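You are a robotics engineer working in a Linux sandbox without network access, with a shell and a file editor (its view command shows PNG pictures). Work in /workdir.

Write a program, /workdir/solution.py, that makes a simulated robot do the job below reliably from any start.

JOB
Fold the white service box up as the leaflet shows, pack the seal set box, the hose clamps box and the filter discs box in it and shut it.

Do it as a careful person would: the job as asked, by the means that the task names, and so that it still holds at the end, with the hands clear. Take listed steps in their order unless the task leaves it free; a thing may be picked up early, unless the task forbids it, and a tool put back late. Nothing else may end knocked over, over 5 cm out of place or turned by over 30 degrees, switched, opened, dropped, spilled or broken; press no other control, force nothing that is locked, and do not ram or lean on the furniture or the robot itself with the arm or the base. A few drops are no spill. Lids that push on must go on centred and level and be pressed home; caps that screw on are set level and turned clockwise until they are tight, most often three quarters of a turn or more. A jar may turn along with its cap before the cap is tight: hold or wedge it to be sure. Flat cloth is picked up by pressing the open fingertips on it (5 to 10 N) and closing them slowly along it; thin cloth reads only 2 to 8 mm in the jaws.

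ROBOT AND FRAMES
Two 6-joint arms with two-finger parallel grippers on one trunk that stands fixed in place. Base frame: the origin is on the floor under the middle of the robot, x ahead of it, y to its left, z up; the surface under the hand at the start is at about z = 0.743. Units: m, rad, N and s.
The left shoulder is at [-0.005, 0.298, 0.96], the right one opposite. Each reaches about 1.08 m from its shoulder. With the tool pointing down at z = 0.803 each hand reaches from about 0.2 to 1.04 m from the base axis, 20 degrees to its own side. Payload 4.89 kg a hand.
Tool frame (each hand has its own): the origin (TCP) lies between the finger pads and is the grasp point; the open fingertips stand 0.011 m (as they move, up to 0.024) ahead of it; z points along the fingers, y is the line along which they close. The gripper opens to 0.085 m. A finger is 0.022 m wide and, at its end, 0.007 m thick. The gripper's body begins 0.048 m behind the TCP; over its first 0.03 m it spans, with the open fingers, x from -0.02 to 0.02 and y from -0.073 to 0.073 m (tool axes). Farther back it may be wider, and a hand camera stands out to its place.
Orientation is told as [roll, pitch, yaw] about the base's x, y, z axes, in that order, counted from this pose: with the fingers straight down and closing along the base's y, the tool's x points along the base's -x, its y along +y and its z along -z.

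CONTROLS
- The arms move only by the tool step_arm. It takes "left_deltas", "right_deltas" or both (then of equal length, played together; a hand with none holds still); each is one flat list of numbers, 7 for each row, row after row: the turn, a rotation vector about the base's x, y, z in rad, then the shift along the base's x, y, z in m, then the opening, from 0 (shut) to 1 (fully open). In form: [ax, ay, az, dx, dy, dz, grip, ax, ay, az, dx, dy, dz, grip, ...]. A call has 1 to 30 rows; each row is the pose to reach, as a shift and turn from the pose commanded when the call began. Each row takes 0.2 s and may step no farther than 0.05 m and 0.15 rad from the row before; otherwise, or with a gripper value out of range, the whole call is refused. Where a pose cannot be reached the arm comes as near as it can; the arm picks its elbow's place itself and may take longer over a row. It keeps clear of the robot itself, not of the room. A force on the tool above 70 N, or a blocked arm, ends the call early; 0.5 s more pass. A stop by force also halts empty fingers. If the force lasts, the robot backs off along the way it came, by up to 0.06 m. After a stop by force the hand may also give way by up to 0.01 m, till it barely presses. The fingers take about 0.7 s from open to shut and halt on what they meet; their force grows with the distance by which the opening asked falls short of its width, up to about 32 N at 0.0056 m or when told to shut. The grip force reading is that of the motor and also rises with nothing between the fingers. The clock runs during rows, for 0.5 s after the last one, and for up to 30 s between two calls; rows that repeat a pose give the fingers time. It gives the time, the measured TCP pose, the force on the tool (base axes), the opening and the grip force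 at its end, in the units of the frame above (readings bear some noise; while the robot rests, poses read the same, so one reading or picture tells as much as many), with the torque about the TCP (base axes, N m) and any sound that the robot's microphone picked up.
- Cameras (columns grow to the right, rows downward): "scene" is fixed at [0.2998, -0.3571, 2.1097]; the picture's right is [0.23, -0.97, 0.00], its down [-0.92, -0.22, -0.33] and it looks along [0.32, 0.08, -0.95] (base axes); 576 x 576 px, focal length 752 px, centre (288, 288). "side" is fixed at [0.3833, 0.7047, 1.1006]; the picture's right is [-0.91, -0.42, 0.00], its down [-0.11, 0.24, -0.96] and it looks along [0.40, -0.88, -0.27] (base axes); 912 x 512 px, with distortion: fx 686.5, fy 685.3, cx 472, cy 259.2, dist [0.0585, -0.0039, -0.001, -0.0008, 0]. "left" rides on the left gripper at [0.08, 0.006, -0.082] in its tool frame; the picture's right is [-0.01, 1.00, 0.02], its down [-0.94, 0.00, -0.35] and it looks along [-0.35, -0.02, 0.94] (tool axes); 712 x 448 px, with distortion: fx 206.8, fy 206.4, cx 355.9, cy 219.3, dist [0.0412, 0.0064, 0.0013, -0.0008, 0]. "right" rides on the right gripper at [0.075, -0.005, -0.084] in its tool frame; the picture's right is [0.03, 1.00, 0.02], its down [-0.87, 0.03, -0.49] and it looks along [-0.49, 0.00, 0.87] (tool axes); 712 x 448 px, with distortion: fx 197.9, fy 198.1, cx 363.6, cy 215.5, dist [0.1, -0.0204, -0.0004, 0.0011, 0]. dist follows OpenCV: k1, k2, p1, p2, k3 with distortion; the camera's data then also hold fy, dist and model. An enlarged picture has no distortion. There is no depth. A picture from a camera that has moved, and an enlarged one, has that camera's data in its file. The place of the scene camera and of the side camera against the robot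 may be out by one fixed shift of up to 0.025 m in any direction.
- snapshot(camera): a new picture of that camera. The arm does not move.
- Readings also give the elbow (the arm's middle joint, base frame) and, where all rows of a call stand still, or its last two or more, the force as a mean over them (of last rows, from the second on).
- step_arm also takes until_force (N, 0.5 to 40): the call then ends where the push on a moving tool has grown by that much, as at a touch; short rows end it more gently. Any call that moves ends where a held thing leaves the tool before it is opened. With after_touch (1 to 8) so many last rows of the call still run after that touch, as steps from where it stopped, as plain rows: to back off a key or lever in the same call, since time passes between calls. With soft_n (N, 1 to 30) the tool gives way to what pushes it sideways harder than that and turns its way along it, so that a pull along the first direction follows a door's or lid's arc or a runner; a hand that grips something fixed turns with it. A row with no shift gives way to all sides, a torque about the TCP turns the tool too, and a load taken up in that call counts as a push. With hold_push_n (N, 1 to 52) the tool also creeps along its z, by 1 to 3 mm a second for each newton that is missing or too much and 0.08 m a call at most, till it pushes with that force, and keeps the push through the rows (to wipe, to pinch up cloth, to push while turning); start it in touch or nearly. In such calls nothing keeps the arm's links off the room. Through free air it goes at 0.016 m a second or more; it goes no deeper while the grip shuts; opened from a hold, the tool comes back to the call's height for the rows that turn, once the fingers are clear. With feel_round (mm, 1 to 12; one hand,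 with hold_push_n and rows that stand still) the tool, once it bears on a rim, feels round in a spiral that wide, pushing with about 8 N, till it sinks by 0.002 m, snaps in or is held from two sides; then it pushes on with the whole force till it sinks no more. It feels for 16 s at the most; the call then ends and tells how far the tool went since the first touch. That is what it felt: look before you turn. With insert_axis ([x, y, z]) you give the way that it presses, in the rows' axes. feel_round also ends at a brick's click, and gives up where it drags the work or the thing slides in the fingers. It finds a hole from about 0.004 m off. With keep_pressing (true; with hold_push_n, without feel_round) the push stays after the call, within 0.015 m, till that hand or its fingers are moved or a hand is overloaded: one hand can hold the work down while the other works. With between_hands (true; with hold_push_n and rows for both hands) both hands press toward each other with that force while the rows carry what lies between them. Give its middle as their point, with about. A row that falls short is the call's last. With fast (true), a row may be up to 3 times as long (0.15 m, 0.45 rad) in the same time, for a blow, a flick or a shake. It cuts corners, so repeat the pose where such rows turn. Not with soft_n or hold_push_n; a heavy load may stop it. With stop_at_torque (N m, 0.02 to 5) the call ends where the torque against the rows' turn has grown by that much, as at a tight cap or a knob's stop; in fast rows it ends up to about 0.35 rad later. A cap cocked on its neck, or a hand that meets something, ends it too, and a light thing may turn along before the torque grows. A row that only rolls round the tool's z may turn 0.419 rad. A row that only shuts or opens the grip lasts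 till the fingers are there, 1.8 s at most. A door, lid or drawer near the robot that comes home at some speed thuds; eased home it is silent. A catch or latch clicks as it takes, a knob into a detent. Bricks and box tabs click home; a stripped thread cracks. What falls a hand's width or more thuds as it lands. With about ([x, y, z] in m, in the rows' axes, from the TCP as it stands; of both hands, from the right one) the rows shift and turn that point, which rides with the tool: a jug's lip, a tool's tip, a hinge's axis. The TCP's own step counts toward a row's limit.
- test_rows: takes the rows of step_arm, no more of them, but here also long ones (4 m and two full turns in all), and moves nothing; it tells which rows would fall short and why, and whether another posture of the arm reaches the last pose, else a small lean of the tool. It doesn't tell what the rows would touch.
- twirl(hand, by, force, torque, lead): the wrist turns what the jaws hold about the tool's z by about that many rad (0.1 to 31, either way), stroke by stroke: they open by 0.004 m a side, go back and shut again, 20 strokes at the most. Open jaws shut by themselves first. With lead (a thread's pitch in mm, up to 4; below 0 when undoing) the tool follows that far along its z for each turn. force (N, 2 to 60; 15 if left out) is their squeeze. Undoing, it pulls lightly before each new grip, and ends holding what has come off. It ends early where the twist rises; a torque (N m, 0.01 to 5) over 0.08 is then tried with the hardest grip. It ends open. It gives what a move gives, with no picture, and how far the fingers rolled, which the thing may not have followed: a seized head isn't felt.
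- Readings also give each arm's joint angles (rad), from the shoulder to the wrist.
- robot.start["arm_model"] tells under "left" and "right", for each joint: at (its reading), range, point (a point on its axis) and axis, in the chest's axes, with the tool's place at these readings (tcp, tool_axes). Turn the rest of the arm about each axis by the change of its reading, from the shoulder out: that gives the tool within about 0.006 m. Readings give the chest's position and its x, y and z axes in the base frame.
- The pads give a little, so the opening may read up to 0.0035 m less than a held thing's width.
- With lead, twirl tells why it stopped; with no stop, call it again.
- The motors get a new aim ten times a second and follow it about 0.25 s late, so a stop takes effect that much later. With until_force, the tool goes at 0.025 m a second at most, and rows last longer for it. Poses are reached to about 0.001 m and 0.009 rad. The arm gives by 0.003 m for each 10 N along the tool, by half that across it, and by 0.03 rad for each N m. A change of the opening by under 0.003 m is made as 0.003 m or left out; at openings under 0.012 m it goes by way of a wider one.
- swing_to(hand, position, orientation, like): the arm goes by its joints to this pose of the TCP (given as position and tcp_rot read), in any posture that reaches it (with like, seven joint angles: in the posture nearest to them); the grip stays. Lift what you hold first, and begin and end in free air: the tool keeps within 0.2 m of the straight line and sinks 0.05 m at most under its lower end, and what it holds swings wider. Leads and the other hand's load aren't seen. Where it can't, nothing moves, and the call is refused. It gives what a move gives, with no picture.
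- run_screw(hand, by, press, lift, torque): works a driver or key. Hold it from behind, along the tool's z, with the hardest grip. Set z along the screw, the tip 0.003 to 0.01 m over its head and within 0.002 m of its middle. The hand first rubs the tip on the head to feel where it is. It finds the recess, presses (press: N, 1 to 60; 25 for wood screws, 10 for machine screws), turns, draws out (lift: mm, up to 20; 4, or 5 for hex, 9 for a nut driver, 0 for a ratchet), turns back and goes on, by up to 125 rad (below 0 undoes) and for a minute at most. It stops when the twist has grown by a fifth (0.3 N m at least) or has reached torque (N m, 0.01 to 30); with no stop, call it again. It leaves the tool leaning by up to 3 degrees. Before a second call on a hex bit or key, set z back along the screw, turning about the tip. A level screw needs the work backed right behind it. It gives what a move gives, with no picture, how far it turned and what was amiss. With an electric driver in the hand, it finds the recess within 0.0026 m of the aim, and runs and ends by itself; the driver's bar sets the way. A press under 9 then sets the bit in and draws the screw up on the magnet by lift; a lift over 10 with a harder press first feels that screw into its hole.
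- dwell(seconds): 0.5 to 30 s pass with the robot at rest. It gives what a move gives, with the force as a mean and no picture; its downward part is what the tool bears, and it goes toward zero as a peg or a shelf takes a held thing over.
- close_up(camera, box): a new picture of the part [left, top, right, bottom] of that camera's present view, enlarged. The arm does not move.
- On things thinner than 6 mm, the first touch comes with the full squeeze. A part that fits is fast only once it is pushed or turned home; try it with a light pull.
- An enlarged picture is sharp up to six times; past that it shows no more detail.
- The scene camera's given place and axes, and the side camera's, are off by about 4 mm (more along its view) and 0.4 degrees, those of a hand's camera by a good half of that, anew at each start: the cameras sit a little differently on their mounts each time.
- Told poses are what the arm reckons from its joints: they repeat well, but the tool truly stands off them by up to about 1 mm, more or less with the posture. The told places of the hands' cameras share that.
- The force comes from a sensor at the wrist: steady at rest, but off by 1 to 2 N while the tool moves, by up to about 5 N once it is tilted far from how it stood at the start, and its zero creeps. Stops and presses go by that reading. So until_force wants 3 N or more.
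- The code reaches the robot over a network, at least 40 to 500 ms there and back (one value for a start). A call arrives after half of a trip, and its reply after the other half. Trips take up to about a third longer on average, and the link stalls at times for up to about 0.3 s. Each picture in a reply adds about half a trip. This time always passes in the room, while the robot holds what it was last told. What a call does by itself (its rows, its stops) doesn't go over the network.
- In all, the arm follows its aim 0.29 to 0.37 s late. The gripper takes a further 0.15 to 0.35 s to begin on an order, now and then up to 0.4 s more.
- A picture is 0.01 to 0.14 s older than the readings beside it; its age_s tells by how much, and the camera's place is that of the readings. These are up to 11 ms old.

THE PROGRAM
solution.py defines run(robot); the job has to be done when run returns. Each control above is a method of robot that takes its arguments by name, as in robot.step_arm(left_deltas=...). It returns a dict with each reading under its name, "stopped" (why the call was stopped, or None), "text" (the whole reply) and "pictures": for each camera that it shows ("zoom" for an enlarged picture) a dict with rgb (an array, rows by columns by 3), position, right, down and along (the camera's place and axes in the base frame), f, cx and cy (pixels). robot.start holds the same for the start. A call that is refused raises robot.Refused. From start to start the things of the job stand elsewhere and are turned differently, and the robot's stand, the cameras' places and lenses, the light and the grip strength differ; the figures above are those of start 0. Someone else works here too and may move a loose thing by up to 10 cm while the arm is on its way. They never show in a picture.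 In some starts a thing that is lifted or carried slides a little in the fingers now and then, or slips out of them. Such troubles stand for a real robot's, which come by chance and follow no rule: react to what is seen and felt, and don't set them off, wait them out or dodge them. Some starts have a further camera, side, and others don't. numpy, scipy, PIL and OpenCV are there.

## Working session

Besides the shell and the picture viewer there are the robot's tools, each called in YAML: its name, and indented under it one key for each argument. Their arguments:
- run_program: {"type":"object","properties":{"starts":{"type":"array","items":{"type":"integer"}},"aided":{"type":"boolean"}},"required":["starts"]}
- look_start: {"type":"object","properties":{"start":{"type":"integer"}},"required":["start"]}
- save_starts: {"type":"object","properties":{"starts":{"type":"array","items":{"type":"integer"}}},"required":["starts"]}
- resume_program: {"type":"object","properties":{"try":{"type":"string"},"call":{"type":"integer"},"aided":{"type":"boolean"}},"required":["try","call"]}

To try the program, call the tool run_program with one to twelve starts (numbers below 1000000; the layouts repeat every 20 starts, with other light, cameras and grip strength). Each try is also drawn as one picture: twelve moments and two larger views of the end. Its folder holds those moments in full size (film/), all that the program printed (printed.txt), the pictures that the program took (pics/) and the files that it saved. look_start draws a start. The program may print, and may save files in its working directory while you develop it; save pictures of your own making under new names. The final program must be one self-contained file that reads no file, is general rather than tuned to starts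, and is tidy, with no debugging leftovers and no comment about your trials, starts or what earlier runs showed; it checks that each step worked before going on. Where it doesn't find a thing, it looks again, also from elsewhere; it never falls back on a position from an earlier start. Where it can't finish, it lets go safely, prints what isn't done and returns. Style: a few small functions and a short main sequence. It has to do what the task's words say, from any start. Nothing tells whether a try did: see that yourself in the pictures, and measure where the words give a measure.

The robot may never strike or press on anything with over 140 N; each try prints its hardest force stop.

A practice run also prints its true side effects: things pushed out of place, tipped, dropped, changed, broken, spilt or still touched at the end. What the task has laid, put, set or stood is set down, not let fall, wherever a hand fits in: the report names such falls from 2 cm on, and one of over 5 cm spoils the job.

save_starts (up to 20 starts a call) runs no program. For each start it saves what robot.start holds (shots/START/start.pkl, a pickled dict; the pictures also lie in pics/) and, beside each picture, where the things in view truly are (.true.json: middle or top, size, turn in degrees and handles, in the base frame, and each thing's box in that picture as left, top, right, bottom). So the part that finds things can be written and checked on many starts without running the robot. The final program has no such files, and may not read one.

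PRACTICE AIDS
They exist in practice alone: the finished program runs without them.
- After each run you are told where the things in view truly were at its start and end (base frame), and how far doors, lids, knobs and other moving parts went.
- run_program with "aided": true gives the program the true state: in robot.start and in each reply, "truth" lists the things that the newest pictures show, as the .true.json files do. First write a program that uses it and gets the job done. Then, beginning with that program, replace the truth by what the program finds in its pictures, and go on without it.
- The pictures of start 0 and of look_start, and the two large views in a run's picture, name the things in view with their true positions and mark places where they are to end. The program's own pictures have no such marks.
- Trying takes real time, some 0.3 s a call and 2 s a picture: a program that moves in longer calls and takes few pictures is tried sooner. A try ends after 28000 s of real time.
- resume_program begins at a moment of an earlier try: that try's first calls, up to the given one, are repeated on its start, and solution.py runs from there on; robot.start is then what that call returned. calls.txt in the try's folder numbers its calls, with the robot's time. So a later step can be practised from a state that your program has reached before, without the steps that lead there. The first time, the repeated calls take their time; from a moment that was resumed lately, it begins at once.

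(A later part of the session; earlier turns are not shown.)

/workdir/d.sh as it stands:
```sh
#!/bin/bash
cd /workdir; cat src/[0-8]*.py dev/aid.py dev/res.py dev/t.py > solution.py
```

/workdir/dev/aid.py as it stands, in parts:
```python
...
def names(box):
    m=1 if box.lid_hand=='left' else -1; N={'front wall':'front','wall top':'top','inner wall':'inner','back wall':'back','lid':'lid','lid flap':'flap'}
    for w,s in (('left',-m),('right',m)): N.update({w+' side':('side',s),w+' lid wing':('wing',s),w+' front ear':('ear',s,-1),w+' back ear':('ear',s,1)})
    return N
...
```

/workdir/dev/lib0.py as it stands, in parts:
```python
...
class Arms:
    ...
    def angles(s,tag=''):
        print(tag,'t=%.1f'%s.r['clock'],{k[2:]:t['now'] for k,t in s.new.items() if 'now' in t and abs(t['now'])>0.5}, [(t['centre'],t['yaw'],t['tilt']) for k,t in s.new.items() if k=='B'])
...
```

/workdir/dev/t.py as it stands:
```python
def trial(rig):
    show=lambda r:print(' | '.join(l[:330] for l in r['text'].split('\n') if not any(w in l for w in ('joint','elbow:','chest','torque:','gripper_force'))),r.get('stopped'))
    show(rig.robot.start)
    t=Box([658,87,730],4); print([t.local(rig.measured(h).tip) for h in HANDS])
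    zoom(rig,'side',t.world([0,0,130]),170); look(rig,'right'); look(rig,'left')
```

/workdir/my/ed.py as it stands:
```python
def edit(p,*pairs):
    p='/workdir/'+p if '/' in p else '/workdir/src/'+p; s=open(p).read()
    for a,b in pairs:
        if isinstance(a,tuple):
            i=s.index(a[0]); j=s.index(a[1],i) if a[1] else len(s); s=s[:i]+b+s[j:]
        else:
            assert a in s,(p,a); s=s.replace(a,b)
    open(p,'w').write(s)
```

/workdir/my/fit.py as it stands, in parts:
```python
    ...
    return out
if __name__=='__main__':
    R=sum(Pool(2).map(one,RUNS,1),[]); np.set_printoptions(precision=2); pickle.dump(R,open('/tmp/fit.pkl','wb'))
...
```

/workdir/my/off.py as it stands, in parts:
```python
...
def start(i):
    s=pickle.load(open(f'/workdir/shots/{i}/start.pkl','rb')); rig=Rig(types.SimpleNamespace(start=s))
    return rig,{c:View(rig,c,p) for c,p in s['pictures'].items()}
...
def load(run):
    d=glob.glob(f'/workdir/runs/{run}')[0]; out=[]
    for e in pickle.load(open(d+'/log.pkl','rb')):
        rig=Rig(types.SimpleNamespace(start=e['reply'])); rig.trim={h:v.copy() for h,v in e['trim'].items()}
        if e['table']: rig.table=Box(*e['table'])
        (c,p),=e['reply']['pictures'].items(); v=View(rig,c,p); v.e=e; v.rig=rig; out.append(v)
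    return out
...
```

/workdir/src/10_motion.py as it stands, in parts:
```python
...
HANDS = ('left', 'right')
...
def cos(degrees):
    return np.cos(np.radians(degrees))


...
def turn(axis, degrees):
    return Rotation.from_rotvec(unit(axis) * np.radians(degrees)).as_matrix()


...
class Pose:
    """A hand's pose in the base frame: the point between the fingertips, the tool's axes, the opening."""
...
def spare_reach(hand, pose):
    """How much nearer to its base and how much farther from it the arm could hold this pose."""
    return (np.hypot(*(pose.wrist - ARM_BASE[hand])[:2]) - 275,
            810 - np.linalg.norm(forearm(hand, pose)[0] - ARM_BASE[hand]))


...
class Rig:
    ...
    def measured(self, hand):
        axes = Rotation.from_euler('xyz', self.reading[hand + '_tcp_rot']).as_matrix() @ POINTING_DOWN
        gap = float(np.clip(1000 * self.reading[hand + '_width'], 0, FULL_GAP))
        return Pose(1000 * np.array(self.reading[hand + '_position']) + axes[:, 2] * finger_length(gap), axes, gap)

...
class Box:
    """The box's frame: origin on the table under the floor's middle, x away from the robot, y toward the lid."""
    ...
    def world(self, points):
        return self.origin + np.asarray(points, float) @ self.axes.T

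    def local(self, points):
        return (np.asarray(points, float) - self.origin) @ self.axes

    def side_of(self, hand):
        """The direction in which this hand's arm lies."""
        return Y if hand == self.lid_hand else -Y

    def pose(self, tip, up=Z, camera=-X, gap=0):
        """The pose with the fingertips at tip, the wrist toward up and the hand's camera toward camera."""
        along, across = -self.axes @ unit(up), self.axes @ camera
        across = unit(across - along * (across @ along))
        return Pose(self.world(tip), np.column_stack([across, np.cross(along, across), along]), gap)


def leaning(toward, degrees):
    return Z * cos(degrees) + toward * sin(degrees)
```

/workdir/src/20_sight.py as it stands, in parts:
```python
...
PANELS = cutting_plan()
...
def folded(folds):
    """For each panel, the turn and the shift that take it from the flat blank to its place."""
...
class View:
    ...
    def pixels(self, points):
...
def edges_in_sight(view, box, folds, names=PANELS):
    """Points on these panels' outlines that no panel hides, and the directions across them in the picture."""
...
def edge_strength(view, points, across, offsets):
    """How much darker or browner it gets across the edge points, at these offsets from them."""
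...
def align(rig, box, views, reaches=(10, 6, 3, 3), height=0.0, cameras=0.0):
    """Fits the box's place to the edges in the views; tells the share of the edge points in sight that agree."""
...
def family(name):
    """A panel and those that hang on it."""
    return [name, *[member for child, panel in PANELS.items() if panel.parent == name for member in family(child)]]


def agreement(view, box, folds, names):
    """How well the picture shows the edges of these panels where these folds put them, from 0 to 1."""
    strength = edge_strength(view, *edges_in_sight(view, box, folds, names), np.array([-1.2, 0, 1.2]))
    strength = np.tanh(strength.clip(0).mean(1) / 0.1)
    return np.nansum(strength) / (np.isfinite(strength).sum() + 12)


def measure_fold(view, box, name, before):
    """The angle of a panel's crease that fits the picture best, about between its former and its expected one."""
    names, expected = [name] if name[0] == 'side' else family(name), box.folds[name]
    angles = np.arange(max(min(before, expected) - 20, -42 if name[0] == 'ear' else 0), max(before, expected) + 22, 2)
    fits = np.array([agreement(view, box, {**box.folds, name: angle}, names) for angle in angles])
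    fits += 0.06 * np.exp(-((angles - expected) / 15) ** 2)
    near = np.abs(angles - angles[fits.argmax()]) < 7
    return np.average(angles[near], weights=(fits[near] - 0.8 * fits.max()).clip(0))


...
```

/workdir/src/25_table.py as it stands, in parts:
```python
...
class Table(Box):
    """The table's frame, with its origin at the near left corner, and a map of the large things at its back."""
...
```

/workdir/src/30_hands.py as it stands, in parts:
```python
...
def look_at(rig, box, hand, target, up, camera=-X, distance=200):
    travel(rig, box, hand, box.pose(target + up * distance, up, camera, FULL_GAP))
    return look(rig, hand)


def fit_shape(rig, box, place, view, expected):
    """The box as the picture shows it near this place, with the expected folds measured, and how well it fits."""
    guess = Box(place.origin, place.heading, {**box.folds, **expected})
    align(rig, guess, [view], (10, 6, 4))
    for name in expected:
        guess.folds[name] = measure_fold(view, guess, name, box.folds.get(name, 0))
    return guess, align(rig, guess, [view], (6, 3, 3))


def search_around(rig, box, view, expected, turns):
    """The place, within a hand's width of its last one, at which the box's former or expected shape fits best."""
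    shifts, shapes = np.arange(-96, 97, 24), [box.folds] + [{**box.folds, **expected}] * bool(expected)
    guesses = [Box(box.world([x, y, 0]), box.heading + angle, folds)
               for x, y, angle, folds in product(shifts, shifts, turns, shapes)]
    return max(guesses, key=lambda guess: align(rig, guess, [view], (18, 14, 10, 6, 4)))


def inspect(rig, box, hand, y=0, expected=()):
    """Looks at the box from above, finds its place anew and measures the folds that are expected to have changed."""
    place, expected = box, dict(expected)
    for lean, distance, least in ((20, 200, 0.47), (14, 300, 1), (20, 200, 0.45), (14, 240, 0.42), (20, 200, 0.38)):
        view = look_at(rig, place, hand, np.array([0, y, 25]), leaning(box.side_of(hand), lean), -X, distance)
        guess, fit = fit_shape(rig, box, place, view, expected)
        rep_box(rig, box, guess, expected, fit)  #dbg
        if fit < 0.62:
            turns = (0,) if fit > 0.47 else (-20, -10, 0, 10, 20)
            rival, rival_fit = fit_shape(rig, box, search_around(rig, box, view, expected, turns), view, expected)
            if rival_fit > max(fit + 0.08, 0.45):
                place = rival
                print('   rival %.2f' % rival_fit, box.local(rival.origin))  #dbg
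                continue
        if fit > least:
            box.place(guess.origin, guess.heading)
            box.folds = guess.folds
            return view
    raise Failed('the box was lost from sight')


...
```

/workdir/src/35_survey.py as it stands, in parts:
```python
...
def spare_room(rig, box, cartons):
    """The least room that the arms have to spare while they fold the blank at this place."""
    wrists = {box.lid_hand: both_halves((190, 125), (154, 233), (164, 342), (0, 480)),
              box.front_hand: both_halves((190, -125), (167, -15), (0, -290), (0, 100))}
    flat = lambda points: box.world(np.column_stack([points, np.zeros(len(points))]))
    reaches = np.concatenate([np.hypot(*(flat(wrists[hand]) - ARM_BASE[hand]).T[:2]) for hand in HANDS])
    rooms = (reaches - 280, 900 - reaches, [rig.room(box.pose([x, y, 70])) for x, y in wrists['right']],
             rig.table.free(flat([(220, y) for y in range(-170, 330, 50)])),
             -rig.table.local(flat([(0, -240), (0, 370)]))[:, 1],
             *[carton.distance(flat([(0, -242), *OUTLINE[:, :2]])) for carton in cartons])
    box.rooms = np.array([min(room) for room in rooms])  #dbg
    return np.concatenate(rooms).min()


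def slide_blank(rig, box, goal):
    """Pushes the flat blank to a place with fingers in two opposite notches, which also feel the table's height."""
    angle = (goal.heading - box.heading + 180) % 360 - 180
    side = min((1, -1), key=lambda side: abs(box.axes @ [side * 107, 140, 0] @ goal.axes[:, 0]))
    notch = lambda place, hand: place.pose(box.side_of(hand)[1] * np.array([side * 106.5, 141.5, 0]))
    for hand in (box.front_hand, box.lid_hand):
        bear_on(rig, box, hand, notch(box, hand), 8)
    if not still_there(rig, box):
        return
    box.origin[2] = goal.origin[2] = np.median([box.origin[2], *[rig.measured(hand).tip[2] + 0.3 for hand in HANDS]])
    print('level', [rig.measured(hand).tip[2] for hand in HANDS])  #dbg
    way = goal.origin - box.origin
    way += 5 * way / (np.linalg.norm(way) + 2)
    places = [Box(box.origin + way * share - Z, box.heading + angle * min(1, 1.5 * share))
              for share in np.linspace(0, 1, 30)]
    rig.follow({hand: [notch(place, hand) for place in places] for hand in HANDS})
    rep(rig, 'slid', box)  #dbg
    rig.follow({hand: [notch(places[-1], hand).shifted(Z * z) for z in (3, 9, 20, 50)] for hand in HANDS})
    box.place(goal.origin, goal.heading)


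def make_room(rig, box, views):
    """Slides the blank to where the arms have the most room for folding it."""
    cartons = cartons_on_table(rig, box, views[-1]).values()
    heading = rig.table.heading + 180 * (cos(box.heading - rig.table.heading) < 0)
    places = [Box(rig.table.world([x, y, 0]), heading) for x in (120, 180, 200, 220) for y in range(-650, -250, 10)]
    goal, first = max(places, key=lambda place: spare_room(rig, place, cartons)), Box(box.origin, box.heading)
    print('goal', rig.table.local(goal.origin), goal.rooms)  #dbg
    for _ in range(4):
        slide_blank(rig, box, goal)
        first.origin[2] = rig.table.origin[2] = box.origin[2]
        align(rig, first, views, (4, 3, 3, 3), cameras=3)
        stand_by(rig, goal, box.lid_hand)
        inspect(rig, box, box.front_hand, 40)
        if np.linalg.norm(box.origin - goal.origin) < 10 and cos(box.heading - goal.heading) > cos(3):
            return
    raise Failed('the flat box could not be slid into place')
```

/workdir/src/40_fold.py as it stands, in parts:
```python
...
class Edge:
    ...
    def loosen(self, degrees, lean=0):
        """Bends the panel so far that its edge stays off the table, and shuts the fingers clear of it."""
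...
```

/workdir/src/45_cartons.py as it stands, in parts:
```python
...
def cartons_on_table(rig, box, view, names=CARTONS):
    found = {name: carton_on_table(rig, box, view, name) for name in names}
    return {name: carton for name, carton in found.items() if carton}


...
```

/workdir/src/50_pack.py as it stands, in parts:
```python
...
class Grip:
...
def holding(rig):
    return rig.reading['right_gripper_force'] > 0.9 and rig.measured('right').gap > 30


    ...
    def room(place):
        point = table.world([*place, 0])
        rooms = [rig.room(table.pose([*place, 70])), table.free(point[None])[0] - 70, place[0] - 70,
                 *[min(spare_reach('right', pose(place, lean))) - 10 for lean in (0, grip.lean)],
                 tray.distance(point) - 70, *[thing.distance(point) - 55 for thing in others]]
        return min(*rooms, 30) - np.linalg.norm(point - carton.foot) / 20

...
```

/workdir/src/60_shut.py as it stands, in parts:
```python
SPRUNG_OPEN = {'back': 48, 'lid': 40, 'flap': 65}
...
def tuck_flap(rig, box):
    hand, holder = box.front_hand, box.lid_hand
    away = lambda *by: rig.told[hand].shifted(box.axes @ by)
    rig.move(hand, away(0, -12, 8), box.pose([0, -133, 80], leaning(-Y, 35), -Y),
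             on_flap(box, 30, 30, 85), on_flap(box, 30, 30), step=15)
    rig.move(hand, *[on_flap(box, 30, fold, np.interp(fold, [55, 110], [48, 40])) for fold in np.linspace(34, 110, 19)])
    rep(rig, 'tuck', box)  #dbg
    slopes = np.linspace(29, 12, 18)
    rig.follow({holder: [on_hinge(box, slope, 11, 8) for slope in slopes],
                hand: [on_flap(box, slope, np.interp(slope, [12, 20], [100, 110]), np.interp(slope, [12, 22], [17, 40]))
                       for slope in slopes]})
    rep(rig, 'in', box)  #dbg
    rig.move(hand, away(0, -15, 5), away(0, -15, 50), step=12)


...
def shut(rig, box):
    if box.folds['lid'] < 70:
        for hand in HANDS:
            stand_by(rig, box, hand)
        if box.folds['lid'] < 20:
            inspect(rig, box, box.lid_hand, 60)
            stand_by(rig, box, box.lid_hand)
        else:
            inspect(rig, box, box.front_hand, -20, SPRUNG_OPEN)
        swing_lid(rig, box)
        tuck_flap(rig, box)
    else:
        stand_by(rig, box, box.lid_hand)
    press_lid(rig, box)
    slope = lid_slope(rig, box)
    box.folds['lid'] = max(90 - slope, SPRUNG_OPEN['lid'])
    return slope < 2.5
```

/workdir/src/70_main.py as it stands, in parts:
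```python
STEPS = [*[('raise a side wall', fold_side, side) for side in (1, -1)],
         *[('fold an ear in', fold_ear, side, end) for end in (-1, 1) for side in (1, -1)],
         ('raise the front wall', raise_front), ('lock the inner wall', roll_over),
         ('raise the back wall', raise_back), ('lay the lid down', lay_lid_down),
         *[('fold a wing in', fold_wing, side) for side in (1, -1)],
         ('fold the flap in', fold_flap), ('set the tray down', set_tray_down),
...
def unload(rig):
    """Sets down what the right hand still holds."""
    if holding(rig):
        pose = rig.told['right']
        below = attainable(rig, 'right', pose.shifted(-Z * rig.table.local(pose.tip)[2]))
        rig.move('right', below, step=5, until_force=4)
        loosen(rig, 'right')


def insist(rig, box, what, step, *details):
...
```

resume_program:
  try: "103_start133"
  call: 153

```text
start 133: the program ran to its end; ended at 493 s after 5 calls; force stops 1, the hardest at 70 N; side effects: kit pack is still touched; kit pack front is still touched; kit pack inner is still touched; picture: runs/107_start133/film.png
truly, at the start (base frame, m): white service box middle [0.744, 0.125, 0.732], turned -2.0 degrees; seal set box middle [0.673, -0.241, 0.74], turned -151.0 degrees; white service box inside top [0.744, 0.127, 0.733], turned -2.0 degrees; hose clamps box middle [0.9, -0.269, 0.739], turned -39.0 degrees; filter discs box middle [0.767, -0.209, 0.739], turned 77.0 degrees; white service box left side middle [0.62, 0.129, 0.732], turned to -0.0 degrees (shut 90.0, open 0.0); white service box left back ear middle [0.623, 0.231, 0.732], turned to 0.0 degrees (shut 90.0, open 0.0); white service box left front ear middle [0.617, 0.026, 0.732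], turned to -0.0 degrees (shut 90.0, open 0.0); white service box left lid wing middle [0.638, 0.345, 0.732], turned to 0.0 degrees (shut 90.0, open 0.0); white service box back wall middle [0.747, 0.234, 0.732], turned to -0.0 degrees (shut 90.0, open 0.0); white service box front wall middle [0.741, 0.016, 0.732], turned to -0.0 degrees (shut 90.0, open 0.0); white service box wall top middle [0.739, -0.02, 0.732], turned to -0.0 degrees (shut 90.0, open 0.0); white service box lid middle [0.75, 0.338, 0.732], turned to -0.0 degrees (shut 90.0, open 0.0); white service box inner wall middle [0.738, -0.055, 0.732], turned to -0.0 degrees (shut 90.0, open 0.0); white service box right side middle [0.868, 0.122, 0.732], turned to -0.0 degrees (shut 90.0, open 0.0)
truly, at the end (base frame, m): white service box middle [0.655, 0.096, 0.732], turned 6.0 degrees; seal set box middle [0.673, -0.241, 0.74], turned -151.0 degrees; white service box inside top [0.655, 0.098, 0.734], turned 6.0 degrees; hose clamps box middle [0.9, -0.269, 0.739], turned -39.0 degrees; filter discs box middle [0.767, -0.209, 0.739], turned 77.0 degrees; white service box inner wall middle [0.662, 0.026, 0.766], turned to 104.0 degrees (shut 90.0, open 0.0); white service box front wall middle [0.663, 0.019, 0.764], turned to 89.8 degrees (shut 90.0, open 0.0); white service box wall top middle [0.663, 0.022, 0.798], turned to 76.3 degrees (shut 90.0, open 0.0); white service box left front ear middle [0.601, 0.016, 0.765], turned to 89.6 degrees (shut 90.0, open 0.0); white service box right back ear middle [0.709, 0.173, 0.766], turned to 93.4 degrees (shut 90.0, open 0.0); white service box left back ear middle [0.585, 0.16, 0.766], turned to 93.4 degrees (shut 90.0, open 0.0); white service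 box back wall middle [0.643, 0.205, 0.733], turned to -0.8 degrees (shut 90.0, open 0.0); white service box right side middle [0.746, 0.105, 0.765], turned to 89.2 degrees (shut 90.0, open 0.0); white service box left side middle [0.563, 0.086, 0.765], turned to 89.4 degrees (shut 90.0, open 0.0); white service box lid middle [0.632, 0.308, 0.732], turned to -0.0 degrees (shut 90.0, open 0.0); white service box right lid wing middle [0.743, 0.323, 0.732], turned to 0.0 degrees (shut 90.0, open 0.0)
truly, parts that move: white service box left side turns from 90 (shut) to 0 (open) degrees: -0 at the start, -0 to 90.3 on the way, 89.4 at the end; white service box left back ear turns from 90 (shut) to 0 (open) degrees: 0 at the start, 0 to 93.5 on the way, 93.4 at the end; white service box left front ear turns from 90 (shut) to 0 (open) degrees: -0 at the start, -0 to 89.6 on the way, 89.6 at the end; white service box left lid wing turns from 90 (shut) to 0 (open) degrees: 0 at the start, 0 to 0 on the way, 0 at the end; white service box back wall turns from 90 (shut) to 0 (open) degrees: -0 at the start, -1 to 0.2 on the way, -0.8 at the end; white service box front wall turns from 90 (shut) to 0 (open) degrees: -0 at the start, -0 to 89.8 on the way, 89.8 at the end; white service box wall top turns from 90 (shut) to 0 (open) degrees: -0 at the start, -0 to 76.4 on the way, 76.3 at the end; white service box lid turns from 90 (shut) to 0 (open) degrees: -0 at the start, -0 to -0 on the way, -0 at the end
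```

```bash
cd /workdir && grep -hv '^ *$' runs/10[67]_*/printed.txt | cut -c1-800
```

```text
clock: 487.4 | left_position: [0.652, 0.1263, 0.7587] | left_tcp_rot: [0.012, -0.445, -1.463] | left_ft_force: [-2.1, -1.6, 31.3] | left_width: 0.0 | right_position: [0.6632, 0.026, 0.7704] | right_tcp_rot: [0.035, 0.004, 0.112] | right_ft_force: [3.2, 6.8, -5.8] | right_width: 0.0165 None
[array([-2.6, 29.3,  7.1]), array([  0.8, -60.4,  16.2])]
clock: 489.1 | left_position: [0.6518, 0.1264, 0.7602] | left_tcp_rot: [0.009, -0.445, -1.461] | left_ft_force: [-0.3, -1.1, 1.6] | left_mean force: [-2.7, -1.38, 32.7] | left_width: 0.0 | right_position: [0.6628, 0.022, 0.7697] | right_tcp_rot: [0.018, 0.007, 0.105] | right_ft_force: [-1.5, -1.8, 0.1] | right_mean force: [2.17, 5.92, -6.71] | right_width: 0.0093 | stops so far: 1, the hardest at 70 N | stopped in row 1 (left hand): the force on the tool passed its limit at 70 N (the readings are from after the stop); the commanded pose is now the measured one stopped in row 1 (left hand): the force on the tool passed its limit at 70 N (the readings are from after the stop); the commanded pose is now the measured one
[array([-2.8, 29.4,  8.6]), array([  0.1, -64.7,  15.4])]
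```

```bash
cd /workdir && grep -n -A4 "def holding" src/50_pack.py; cat > my/dry.py <<'E'
from off import *
import off
class Dry(Rig):
    def __init__(s,i):
        super().__init__(types.SimpleNamespace(start=pickle.load(open(f'/workdir/shots/{i}/start.pkl','rb')))); s.log=[]; s.tag=''; s.clicks=2; s.measured=lambda h:s.told[h]
    def follow(s,ways,**o):
        for h,w in ways.items(): s.log+=[(s.tag,h,p) for p in w]; s.told[h]=w[-1]
    def wait(s,t): pass
    def force(s,h): return np.zeros(3)
def trav(rig,box,hand,goal,*a,**k): rig.follow({hand:[goal]})
def sby(rig,box,hand): rig.told[hand]=box.pose([0,0,300])
def insp(rig,box,hand,y=0,expected=()): box.folds.update(expected)
off.look=lambda *a:None; off.bear_on=trav; off.travel=trav; off.stand_by=sby; off.inspect=insp; off.still_there=lambda *a:True; off.rep=lambda *a:None; off.print=lambda *a:None
def poses(hd):
    rig=Dry(0); box=Box([0,0,0],hd)
    off.roll=lambda *a:0
    for _,f,*a in [s for s in STEPS if s[1] not in (pack,shut)]+[(0,swing_lid),(0,tuck_flap),(0,press_lid)]:
        rig.tag=f.__name__+''.join(map(str,a)); f(rig,box,*a)
    return rig.log
def margins(rig,B,box):
    R=turn(Z,(box.heading+90)%180-90); P=[(t,h,Pose(box.origin+R@p.tip,R@p.axes,p.gap)) for t,h,p in B[0 if box.lid_hand=='left' else 180]]
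    def worst(vals):
        d={}
        for v,t in vals: d[t]=min(v,d.get(t,1e9))
        return ' '.join('%s %d'%(t,v) for t,v in sorted(d.items(),key=lambda x:x[1])[:2])
    return 'room '+worst((rig.room(p),t) for t,h,p in P if h=='right')+' | far '+worst((spare_reach(h,p)[1],h[0]+t) for t,h,p in P)+' | near '+worst((spare_reach(h,p)[0],h[0]+t) for t,h,p in P)
def cases():
    C={}
    for d in sorted(glob.glob('/workdir/runs/*/log.pkl'))[::-1]:
        n=d.split('/')[-2]; i=int(n.split('start')[1])%20
        if i in C or 'goal' not in open(d.replace('log.pkl','printed.txt')).read(): continue
        L=pickle.load(open(d,'rb')); E=[e for e in L if 'est' in e]
        if len(E)>2: C[i]=(n,E[2]['table'],E[2]['est'][:2])
    return C
if __name__=='__main__':
    B={hd:poses(hd)[::2] for hd in (0,180)}; C=cases(); pickle.dump(C,open('cases.pkl','wb')); rig=Dry(0)
    for i,(n,t,b) in sorted(C.items()):
        rig.table=Box(*t); b=Box(*b); print(i,n[:3],rig.table.local(b.origin)[:2].round(),margins(rig,B,b).replace('fold_',''))
E
cd my && python3 dry.py
```

```text
50:def holding(rig):
51-    return rig.reading['right_gripper_force'] > 0.9 and rig.measured('right').gap > 30
52-
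53-
54-def hover_over(rig, box, name):
0 085 [ 120. -408.] room tuck_flap 108 roll_over 114 | far rside1 15 lear11 23 | near lear-11 240 lwing-1 266
1 094 [ 184. -489.] room tuck_flap 98 roll_over 106 | far lear11 211 lwing1 266 | near rear-1-1 17 lwing-1 34
2 070 [ 121. -459.] room tuck_flap 95 roll_over 101 | far rside1 76 rset_tray_down 115 | near lwing-1 151 lear-11 156
3 070 [ 117. -534.] room tuck_flap 25 roll_over 32 | far rside1 5 rear1-1 55 | near lwing-1 147 lear-11 161
4 083 [ 151. -543.] room tuck_flap 31 roll_over 42 | far rside1 13 rear1-1 34 | near lwing-1 -77 lear-11 47
5 070 [ 120. -487.] room tuck_flap 48 roll_over 55 | far rside1 41 rset_tray_down 66 | near lear-11 44 lwing-1 54
6 083 [ 121. -488.] room tuck_flap 77 roll_over 84 | far rside1 71 rset_tray_down 122 | near lwing-1 141 lear-11 162
7 094 [ 124. -569.] room tuck_flap 84 roll_over 96 | far rear1-1 23 rside1 52 | near lraise_back 22 lswing_lid 29
8 078 [ 177. -559.] room tuck_flap 16 raise_front 27 | far rside1 21 rear1-1 65 | near lwing-1 23 lear-11 68
9 061 [ 122. -448.] room tuck_flap 82 roll_over 88 | far rside1 112 rset_tray_down 115 | near lear-11 128 lwing-1 149
10 065 [ 119. -429.] room tuck_flap 128 roll_over 135 | far rside1 50 rset_tray_down 100 | near lwing-1 95 lear-11 116
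11 083 [ 122. -559.] room tuck_flap 20 raise_front 31 | far rside1 18 rear1-1 55 | near lwing-1 27 lear-11 91
12 059 [ 122. -453.] room tuck_flap 70 roll_over 76 | far rside1 64 rset_tray_down 76 | near lear-11 89 lwing-1 108
13 104 [ 120. -581.] room tuck_flap -1 raise_front 8 | far rside1 -9 rear1-1 29 | near lwing-1 119 lear-11 160
14 060 [ 125. -491.] room tuck_flap 73 roll_over 81 | far lear11 140 lwing1 184 | near rear-1-1 89 rtuck_flap 112
15 104 [ 196. -360.] room raise_back 32 swing_lid 41 | far rear11 87 rwing1 141 | near lear-1-1 12 lside-1 45
16 083 [ 178. -568.] room tuck_flap 12 raise_front 23 | far rside1 9 rear1-1 45 | near lwing-1 35 lear-11 97
17 065 [ 119. -518.] room tuck_flap 55 roll_over 66 | far rside1 14 rear1-1 56 | near lwing-1 72 lear-11 117
18 065 [ 120. -437.] room tuck_flap 99 roll_over 105 | far rside1 54 lear11 80 | near lear-11 188 lwing-1 203
19 061 [ 121. -528.] room tuck_flap 32 roll_over 39 | far rside1 3 lear11 39 | near lwing-1 234 lear-11 235
```

```bash
cd /workdir && python3 - <<'E'
import sys; sys.path.insert(0,'my')
from ed import edit
edit('src/60_shut.py',("box.pose([0, -133, 80], leaning(-Y, 35), -Y)","box.pose([0, -128, 80], leaning(-Y, 27), -Y)"))
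edit('src/70_main.py',('''    """Sets down what the right hand still holds."""''','''    """Sets down what the right hand still carries, and lets go of what either hand grips."""'''),
("""        loosen(rig, 'right')

""","""    for hand in HANDS:
        if rig.measured(hand).gap > rig.told[hand].gap + 2 or hand == 'right' and holding(rig):
            loosen(rig, hand)

"""))
E
cat > my/t9.py <<'E'
from dry import *
C=pickle.load(open('cases.pkl','rb'))
print(np.array([[i,*Box(*t).local([0,0,0])[:2],t[1]] for i,(n,t,b) in sorted(C.items())]).round().astype(int).T)
B={0:poses(0)[::3]}; rig=Dry(0)
rig.table=T=Box(*C[13][1])
for dh in (-15,0,15):
    for y in (-580,-550):
        print(dh,y,margins(rig,B,Box(T.world([120,y,0]),T.heading+dh)).replace('fold_',''))
E
cd my && python3 t9.py
```

```text
[[   0    1    2    3    4    5    6    7    8    9   10   11   12   13   14   15   16   17   18   19]
 [-538 -283 -482 -532 -411 -435 -491 -351 -412 -424 -477 -479 -431 -540 -383 -342 -432 -502 -503 -571]
 [-631 -453 -570 -623 -581 -639 -563 -157 -583 -643 -519 -546 -646 -586 -583 -572 -555 -541 -601 -615]
 [ -14   -5   -6    0   12    2   -4   37   12  -13    0   13   -6    8  -16    0   13    8  -10   -4]]
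-15 -580 room raise_front 19 roll_over 20 | far rside1 16 rset_tray_down 49 | near lear-11 175 lwing-1 191
-15 -550 room roll_over 39 tuck_flap 39 | far rside1 3 rset_tray_down 30 | near lear-11 162 lwing-1 183
0 -580 room raise_front 9 roll_over 12 | far rside1 -11 rear1-1 24 | near lwing-1 113 lear-11 159
0 -550 room tuck_flap 32 roll_over 32 | far rside1 -25 rear1-1 14 | near lwing-1 109 lear-11 142
15 -580 room roll_over 14 raise_front 15 | far rside1 -31 rear1-1 -25 | near lwing-1 45 lraise_back 149
15 -550 room tuck_flap 37 roll_over 37 | far rside1 -46 rear1-1 -36 | near lwing-1 36 lear-11 148
```

```bash
cd /workdir && python3 - <<'E'
import sys; sys.path.insert(0,'my')
from ed import edit
edit('src/35_survey.py',('''def slide_blank(''','''def roomiest_place(rig, box, cartons):
    """Where the arms have the most room for folding the blank; it lies askew on the table only where they need that."""
    heading, places = rig.table.heading + 180 * (cos(box.heading - rig.table.heading) < 0), []
    for skew in (0, -14, -25):
        places += [Box(rig.table.world([x, y, 0]), heading + skew)
                   for x in (120, 180, 200, 220) for y in range(-650, -250, 10)]
        places = [max(places, key=lambda place: spare_room(rig, place, cartons))]
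        if spare_room(rig, places[0], cartons) > 0:
            break
    return places[0]


def slide_blank('''),
('''    """Slides the blank to where the arms have the most room for folding it."""
    cartons = cartons_on_table(rig, box, views[-1]).values()
    heading = rig.table.heading + 180 * (cos(box.heading - rig.table.heading) < 0)
    places = [Box(rig.table.world([x, y, 0]), heading) for x in (120, 180, 200, 220) for y in range(-650, -250, 10)]
    goal, first = max(places, key=lambda place: spare_room(rig, place, cartons)), Box(box.origin, box.heading)
''','''    """Slides the blank to where it can be folded."""
    goal = roomiest_place(rig, box, cartons_on_table(rig, box, views[-1]).values())
    first = Box(box.origin, box.heading)
'''),("900 - reaches","915 - reaches"))
E
cat > my/t9.py <<'E'
from dry import *
C=pickle.load(open('cases.pkl','rb'))
B={0:poses(0)[::3]}; rig=Dry(0)
def syn(x,y,h): return (-turn(Z,h)@[x,y,0]+Z*735,h)
for t in [C[i][1] for i in (13,16,8,3,19,0)]+[syn(-540,-620,8),syn(-560,-580,12),syn(-570,-640,3),syn(-480,-640,13),syn(-560,-640,13)]:
    rig.table=T=Table(*t); T.free=lambda p:430-T.local(p)[:,0]
    g=roomiest_place(rig,Box([0,0,0],0),[]); print(T.local([0,0,0])[:2].round(),T.heading,T.local(g.origin)[:2],g.heading-T.heading,g.rooms[:4].round(),margins(rig,B,g).replace('fold_','').split('| near')[0])
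E
cd my && python3 t9.py; grep -h '^goal' ../runs/0[6-9]*/printed.txt | tr -d '[]' | awk '{printf "%d ", $2+220+$8}'
```

```text
[-540. -586.] 8.0 [ 120. -560.] -14.0 [163.   8.   7.  29.] room roll_over 32 tuck_flap 32 | far rside1 5 rset_tray_down 37 
[-432. -555.] 13.0 [ 180. -560.] 0.0 [21.  6.  5. 30.] room raise_front 30 roll_over 30 | far rside1 2 rear1-1 36 
[-412. -583.] 11.5 [ 180. -550.] 0.0 [ 7. 15.  9. 30.] room tuck_flap 33 roll_over 33 | far rside1 11 rear1-1 53 
[-532. -623.] 0.5 [ 120. -540.] 0.0 [145.   9.  12.  90.] room tuck_flap 27 roll_over 28 | far rside1 6 rear1-1 56 
[-571. -615.] -4.0 [ 120. -540.] 0.0 [216.  12.  14.  90.] room tuck_flap 31 roll_over 31 | far rside1 8 lear11 36 
[-538. -631.] -14.0 [ 120. -410.] 0.0 [237.  20. 106.  90.] room roll_over 113 tuck_flap 113 | far rside1 17 lear11 17 
[-540. -620.] 8 [ 120. -570.] -14 [152.  -4.  -7.  29.] room roll_over 13 tuck_flap 13 | far rside1 -5 rset_tray_down 21 
[-560. -580.] 12 [ 120. -570.] -25 [178.  -7.  15.  -8.] room roll_over 38 tuck_flap 38 | far rside1 -9 rset_tray_down -4 
[-570. -640.] 3 [ 120. -580.] -25 [235.   6.  -3.  -8.] room roll_over 11 tuck_flap 12 | far rset_tray_down 10 lwing1 13 
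[-480. -640.] 13 [ 120. -560.] -14 [48.  3. -1. 29.] room tuck_flap 13 roll_over 13 | far rside1 1 rset_tray_down 19 
[-560. -640.] 13 [ 120. -600.] -25 [159. -26. -19.  -8.] room ear1-1 -7 tuck_flap -2 | far rset_tray_down -27 rside1 -27 
425 405 405 450 393 445 450 375 393 401 405 405 421 443 405 385 430 435 360 415 390 425 450 378 400 400 403 400 425 400 425 400 425 400 405 422 451 435 430 400 385 405 430 425 430 
```

```bash
cd /workdir && sed -i 's/(0, -290), (0, 100)/(0, -272), (0, 100)/' src/35_survey.py && cat > my/fe.py <<'E'
from off import *
import off
old=off.agreement
def new(view, box, folds, names, tol=2.0):
    points, across = edges_in_sight(view, box, folds, names)
    key=(id(view),names[0])
    if key not in CACHE: CACHE[key]=np.column_stack(view.pixels(edges_in_sight(view, box, box.folds, [n for n in PANELS if n not in family(names[0])])[0]))
    d=np.linalg.norm(np.column_stack(view.pixels(points))[:,None]-CACHE[key],axis=2).min(1,initial=99)
    strength = edge_strength(view, points[d>tol], across[d>tol], np.array([-1.2, 0, 1.2]))
    strength = np.tanh(strength.clip(0).mean(1) / 0.1)
    return np.nansum(strength) / (np.isfinite(strength).sum() + 12)
def exp(e):
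    N=e['prior'][3]; T=e['true'][2]; P=e['prior'][2]
    if N[0][0]=='side': return dict(zip(N,(88,-22,-22) if len(N)==3 else (85+4*N[1][2],93)))
    if N[0]=='front': return dict(zip(N,(90,90,90) if P.get('front',0)>40 and P['top']+P['inner']>35 else (51,45,4)))
    if N==['back']: return {'back':0 if 'floor' in P else 27}
    if N[0]=='floor': return dict(zip(N,(0,26,5,94,94)))
    if N[0]=='back': return SPRUNG_OPEN
    return {N[0]:62 if N[0]=='flap' else 95}
out=[]
for d in sorted(glob.glob('/workdir/runs/0[7-9]*/log.pkl')+glob.glob('/workdir/runs/06[15]*/log.pkl')+glob.glob('/workdir/runs/1*/log.pkl')):
    for v in load(d.split('/')[-2]):
        e=v.e
        if 'prior' not in e or not e['prior'][3] or 'true' not in e: continue
        E=exp(e); g=Box(*e['est'][:2],{**e['prior'][2],**E})
        for n in E:
            bf=e['prior'][2].get(n,0); t=e['true'][2].get(n,np.nan); row=[]; names=[n] if n[0]=='side' else family(n)
            A=np.arange(max(min(bf,E[n])-20,-42 if n[0]=='ear' else 0),max(bf,E[n])+22,2)
            for f in (old,new):
                CACHE={}; s=np.array([f(v,g,{**g.folds,n:a},names) for a in A])+0.06*np.exp(-((A-E[n])/15)**2)
                near=np.abs(A-A[s.argmax()])<7; a=np.average(A[near],weights=(s[near]-0.8*s.max()).clip(0))
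                row+=[a-t,s[abs(A-t)<6].max(initial=0)-s[abs(A-t)>14].max(initial=0)]
            g.folds[n]=e['est'][2][n]; out.append((d.split('/')[-2],''.join(map(str,n))+' %d'%E[n],row))
pickle.dump(out,open('fe.pkl','wb'))
for k in dict.fromkeys(o[1] for o in out):
    R=np.array([o[2] for o in out if o[1]==k]); R=R[np.isfinite(R[:,0])]
    print('%-12s %2d'%(k,len(R)),*['| err %4.0f..%3.0f margin min %5.2f med %.2f'%(R[:,j].min(),R[:,j].max(),R[:,j+1].min(),np.median(R[:,j+1])) for j in (0,2)])
E
cd my && time python3 fe.py
```

```text
side1 88     61 | err  -15.. 73 margin min -0.72 med 0.43 | err  -15.. 73 margin min -0.72 med 0.43
ear11 -22    61 | err  -31.. 12 margin min -0.19 med 0.39 | err  -32.. 16 margin min -0.21 med 0.42
ear1-1 -22   61 | err  -25.. 17 margin min -0.15 med 0.12 | err  -28.. 19 margin min -0.15 med 0.14
side-1 88    46 | err   -2.. 54 margin min -0.23 med 0.39 | err   -2.. 53 margin min -0.20 med 0.39
ear-11 -22   46 | err  -11..  1 margin min -0.06 med 0.24 | err  -11..  2 margin min -0.07 med 0.31
ear-1-1 -22  46 | err  -13..  2 margin min -0.08 med 0.47 | err  -13..  2 margin min -0.08 med 0.44
side1 81     38 | err   -0..  2 margin min  0.29 med 0.54 | err   -0..  2 margin min  0.29 med 0.54
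ear1-1 93    38 | err   -2..  0 margin min  0.17 med 0.27 | err   -2..  0 margin min  0.17 med 0.27
side-1 81    38 | err    0..  1 margin min  0.49 med 0.59 | err    0..  1 margin min  0.49 med 0.60
ear-1-1 93   38 | err   -0..  1 margin min  0.10 med 0.23 | err   -0..  1 margin min  0.10 med 0.24
side1 89     38 | err   -1..  2 margin min  0.31 med 0.45 | err   -1..  2 margin min  0.31 med 0.45
ear11 93     38 | err   -2..  0 margin min  0.35 med 0.44 | err   -2..  0 margin min  0.35 med 0.44
side-1 89    42 | err    0..  5 margin min  0.15 med 0.29 | err    0..  5 margin min  0.15 med 0.29
ear-11 93    42 | err  -98..  0 margin min -0.09 med 0.37 | err   -3..  0 margin min  0.03 med 0.36
front 51     43 | err   -3..  5 margin min  0.04 med 0.34 | err   -3..  5 margin min  0.04 med 0.35
top 45       43 | err   -9..  2 margin min -0.04 med 0.24 | err   -9..  2 margin min -0.04 med 0.24
inner 4      43 | err    2..  4 margin min  0.16 med 0.39 | err    2..  4 margin min  0.16 med 0.42
front 90     38 | err   -2.. 13 margin min -0.00 med 0.09 | err   -2.. 11 margin min  0.01 med 0.09
top 90       38 | err    3.. 10 margin min -0.25 med 0.06 | err   -2.. 15 margin min -0.27 med 0.05
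inner 90     38 | err   -3..  4 margin min  0.12 med 0.18 | err   -4..  4 margin min  0.03 med 0.04
back 27      39 | err   -1.. 10 margin min -0.02 med 0.33 | err   -1.. 10 margin min -0.02 med 0.33
back 0       30 | err    0..  6 margin min  0.51 med 0.62 | err    0..  6 margin min  0.51 med 0.65
wing1 95     30 | err    2..  4 margin min  0.35 med 0.48 | err    2..  4 margin min  0.37 med 0.49
wing-1 95    30 | err   -5..  1 margin min  0.26 med 0.32 | err   -6..  1 margin min  0.30 med 0.35
flap 62      30 | err   -1..  2 margin min  0.24 med 0.47 | err   -1..  2 margin min  0.24 med 0.47
floor 0      30 | err    0..  2 margin min  0.28 med 0.35 | err    0..  2 margin min  0.28 med 0.35
back 26      30 | err   -5..  2 margin min  0.26 med 0.39 | err   -5..  2 margin min  0.26 med 0.39
lid 5        30 | err   -4..  5 margin min  0.23 med 0.41 | err   -4..  5 margin min  0.23 med 0.41
wing1 94     23 | err   -3..  3 margin min  0.23 med 0.32 | err   -3..  3 margin min  0.25 med 0.33
wing-1 94    23 | err   -1..  1 margin min  0.22 med 0.37 | err   -1..  1 margin min  0.22 med 0.37
back 48       5 | err   12.. 18 margin min -0.15 med -0.13 | err   11.. 18 margin min -0.15 med -0.13
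lid 40        5 | err   33.. 40 margin min -0.44 med -0.43 | err   33.. 40 margin min -0.44 med -0.43
flap 65       5 | err  -14..  2 margin min -0.07 med -0.02 | err  -14..  2 margin min -0.07 med -0.02
real	3m6.678s
user	2m48.546s
sys	0m3.122s
```

```bash
cd /workdir && python3 - <<'E'
import pickle,numpy as np
for r,k,row in pickle.load(open('my/fe.pkl','rb')):
    if k in('side1 88','side-1 88','back 27','front 51','lid 40') and row[1]<0.08: print(r,k,np.round(row[:2],2).tolist(),end='; ')
import sys; sys.path.insert(0,'my')
from ed import edit
edit('src/20_sight.py',('''def measure_fold(view, box, name, before):
    """The angle of a panel's crease that fits the picture best''','''def measure_fold(views, box, name, before):
    """The angle of a panel's crease that fits the pictures best'''),
("np.array([agreement(view, box, {**box.folds, name: angle}, names) for angle in angles])",
 "np.mean([[agreement(view, box, {**box.folds, name: angle}, names) for angle in angles] for view in views], 0)"),
("    near = np.abs(angles - angles[fits.argmax()]) < 7\n","    near = np.abs(angles - angles[fits.argmax()]) < 7\n    if len(views) > 1: print('      fold', name, len(views), angles[fits.argmax()], 'margin %.2f' % (fits.max() - fits[np.abs(angles - angles[fits.argmax()]) > 14].max(initial=0)))  #dbg\n"))
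edit('src/30_hands.py',('''def fit_shape(rig, box, place, view, expected):
    """The box as the picture shows it near this place, with the expected folds measured, and how well it fits."""
    guess = Box(place.origin, place.heading, {**box.folds, **expected})
    align(rig, guess, [view], (10, 6, 4))
    for name in expected:
        guess.folds[name] = measure_fold(view, guess, name, box.folds.get(name, 0))
    return guess, align(rig, guess, [view], (6, 3, 3))
''','''def fit_shape(rig, box, place, views, expected):
    """The box near this place, with the expected folds measured in all views, and how well it fits the last one."""
    guess = Box(place.origin, place.heading, {**box.folds, **expected})
    align(rig, guess, views[-1:], (10, 6, 4))
    for name in expected:
        guess.folds[name] = measure_fold(views, guess, name, box.folds.get(name, 0))
    return guess, align(rig, guess, views[-1:], (6, 3, 3))
'''),
('''    """Looks at the box from above, finds its place anew and measures the folds that are expected to have changed."""
    place, expected = box, dict(expected)
    for lean, distance, least in ((20, 200, 0.47), (14, 300, 1), (20, 200, 0.45), (14, 240, 0.42), (20, 200, 0.38)):
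        view = look_at(rig, place, hand, np.array([0, y, 25]), leaning(box.side_of(hand), lean), -X, distance)
        guess, fit = fit_shape(rig, box, place, view, expected)
''','''    """Looks at the box from above, finds its place anew and measures the folds that are expected to have changed.

    Where the box fits badly or a fold is not as expected, it looks again from elsewhere.
    """
    place, expected, views = box, dict(expected), []
    lookouts = (0, 20, 200, 0.47), (45, 14, 300, 1), (25, 20, 200, 0.45), (-20, 14, 240, 0.42), (0, 20, 200, 0.38)
    for x, lean, distance, least in lookouts:
        view = look_at(rig, place, hand, np.array([x, y, 25]), leaning(box.side_of(hand), lean), -X, distance)
        views.append(view)
        guess, fit = fit_shape(rig, box, place, views, expected)
'''),
("search_around(rig, box, view, expected, turns), view, expected)","search_around(rig, box, view, expected, turns), views, expected)"),
("""        if fit > least:
""","""        if fit > least and (len(views) > 1 or all(abs(guess.folds[name] - expected[name]) < 25 for name in expected)):
"""))
E
echo; grep -h -B1 -A3 'side1 [0-9]*/[0-9]* ear11 .*ear1-1' runs/0[789]*/printed.txt | grep -E 'look fit 0\.[0-6].*side1|rival' | cut -c1-130 | head -12; grep -n "inspect(" src/45* src/50*; cat dev/t.py | head -0; echo "trial=None" > dev/t.py; ./d.sh
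```

```text
061_start39 front 51 [3.74, 0.04]; 065_start27 lid 40 [34.77, -0.44]; 065_start27 lid 40 [33.79, -0.41]; 065_start27 lid 40 [39.67, -0.39]; 065_start27 lid 40 [33.42, -0.44]; 065_start27 lid 40 [34.16, -0.43]; 070_start41 side1 88 [72.56, -0.02]; 070_start41 side1 88 [73.01, -0.72]; 070_start41 side1 88 [64.39, -0.71]; 070_start41 side-1 88 [3.89, 0.0]; 070_start41 side-1 88 [3.9, 0.0]; 070_start41 side-1 88 [4.8, 0.0]; 070_start41 side-1 88 [4.4, 0.0]; 070_start44 front 51 [4.05, 0.07]; 076_start41 side1 88 [51.14, -0.14]; 076_start41 side1 88 [49.54, -0.27]; 076_start41 side1 88 [51.18, -0.15]; 076_start41 side1 88 [48.89, -0.18]; 076_start41 side1 88 [51.1, -0.15]; 076_start41 side1 88 [50.99, -0.16]; 076_start41 side1 88 [48.62, -0.24]; 076_start41 side1 88 [50.94, -0.18]; 076_start41 side1 88 [44.1, -0.3]; 076_start41 side1 88 [51.11, -0.16]; 076_start41 side1 88 [51.04, -0.16]; 076_start41 side1 88 [49.1, -0.27]; 076_start41 side1 88 [51.16, -0.18]; 076_start41 side1 88 [44.0, -0.31]; 076_start41 side1 88 [51.0, -0.17]; 076_start48 side1 88 [48.12, -0.17]; 076_start48 side1 88 [41.27, -0.28]; 076_start48 side1 88 [-14.66, -0.0]; 076_start48 side-1 88 [54.36, -0.23]; 079_start48 back 27 [9.5, 0.0]; 081_start48 back 27 [10.0, -0.02]; 
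[50] look fit 0.20 moved [ 4.4 -0. ] err [61.1  3. ] 9.4 side1 108/56 ear11 -0/0 ear1-1 14/-0
[52] look fit 0.27 moved [-0.8  1.1] err [55.8  3.3] 11.3 side1 107/56 ear11 -26/0 ear1-1 12/-0
[54] look fit 0.21 moved [ 5.  -0.1] err [61.7  3.1] 9.5 side1 107/56 ear11 -0/0 ear1-1 15/-0
[56] look fit 0.19 moved [2.6 1.1] err [59.1  3.9] 10.3 side1 105/56 ear11 -3/0 ear1-1 14/-0
[58] look fit 0.19 moved [4.7 1.9] err [61.1  5. ] 9.5 side1 107/56 ear11 -10/0 ear1-1 14/-0
[86] look fit 0.18 moved [4.4 0.2] err [60.2  3.1] 9.6 side1 107/56 ear11 -9/0 ear1-1 15/-0
[88] look fit 0.29 moved [-1.3  3.2] err [54.1  5.1] 11.6 side1 105/56 ear11 -11/0 ear1-1 12/-0
[90] look fit 0.20 moved [4.7 1.2] err [60.4  4. ] 9.8 side1 107/56 ear11 -21/0 ear1-1 16/-0
[92] look fit 0.24 moved [-0.7  4.3] err [54.5  6.2] 11.7 side1 100/56 ear11 -17/0 ear1-1 10/-0
[94] look fit 0.17 moved [5.2 0.8] err [61.   3.7] 9.6 side1 107/56 ear11 -7/0 ear1-1 15/-0
[109] look fit 0.19 moved [ 4.6 -1.2] err [60.6  1.7] 9.8 side1 107/56 ear11 -22/0 ear1-1 17/-0
[111] look fit 0.28 moved [-1.   3.7] err [54.2  5.5] 11.6 side1 106/56 ear11 -31/-0 ear1-1 12/-0
src/50_pack.py:148:    view = inspect(rig, box, 'right', 40 * box.side_of('left')[1])
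```

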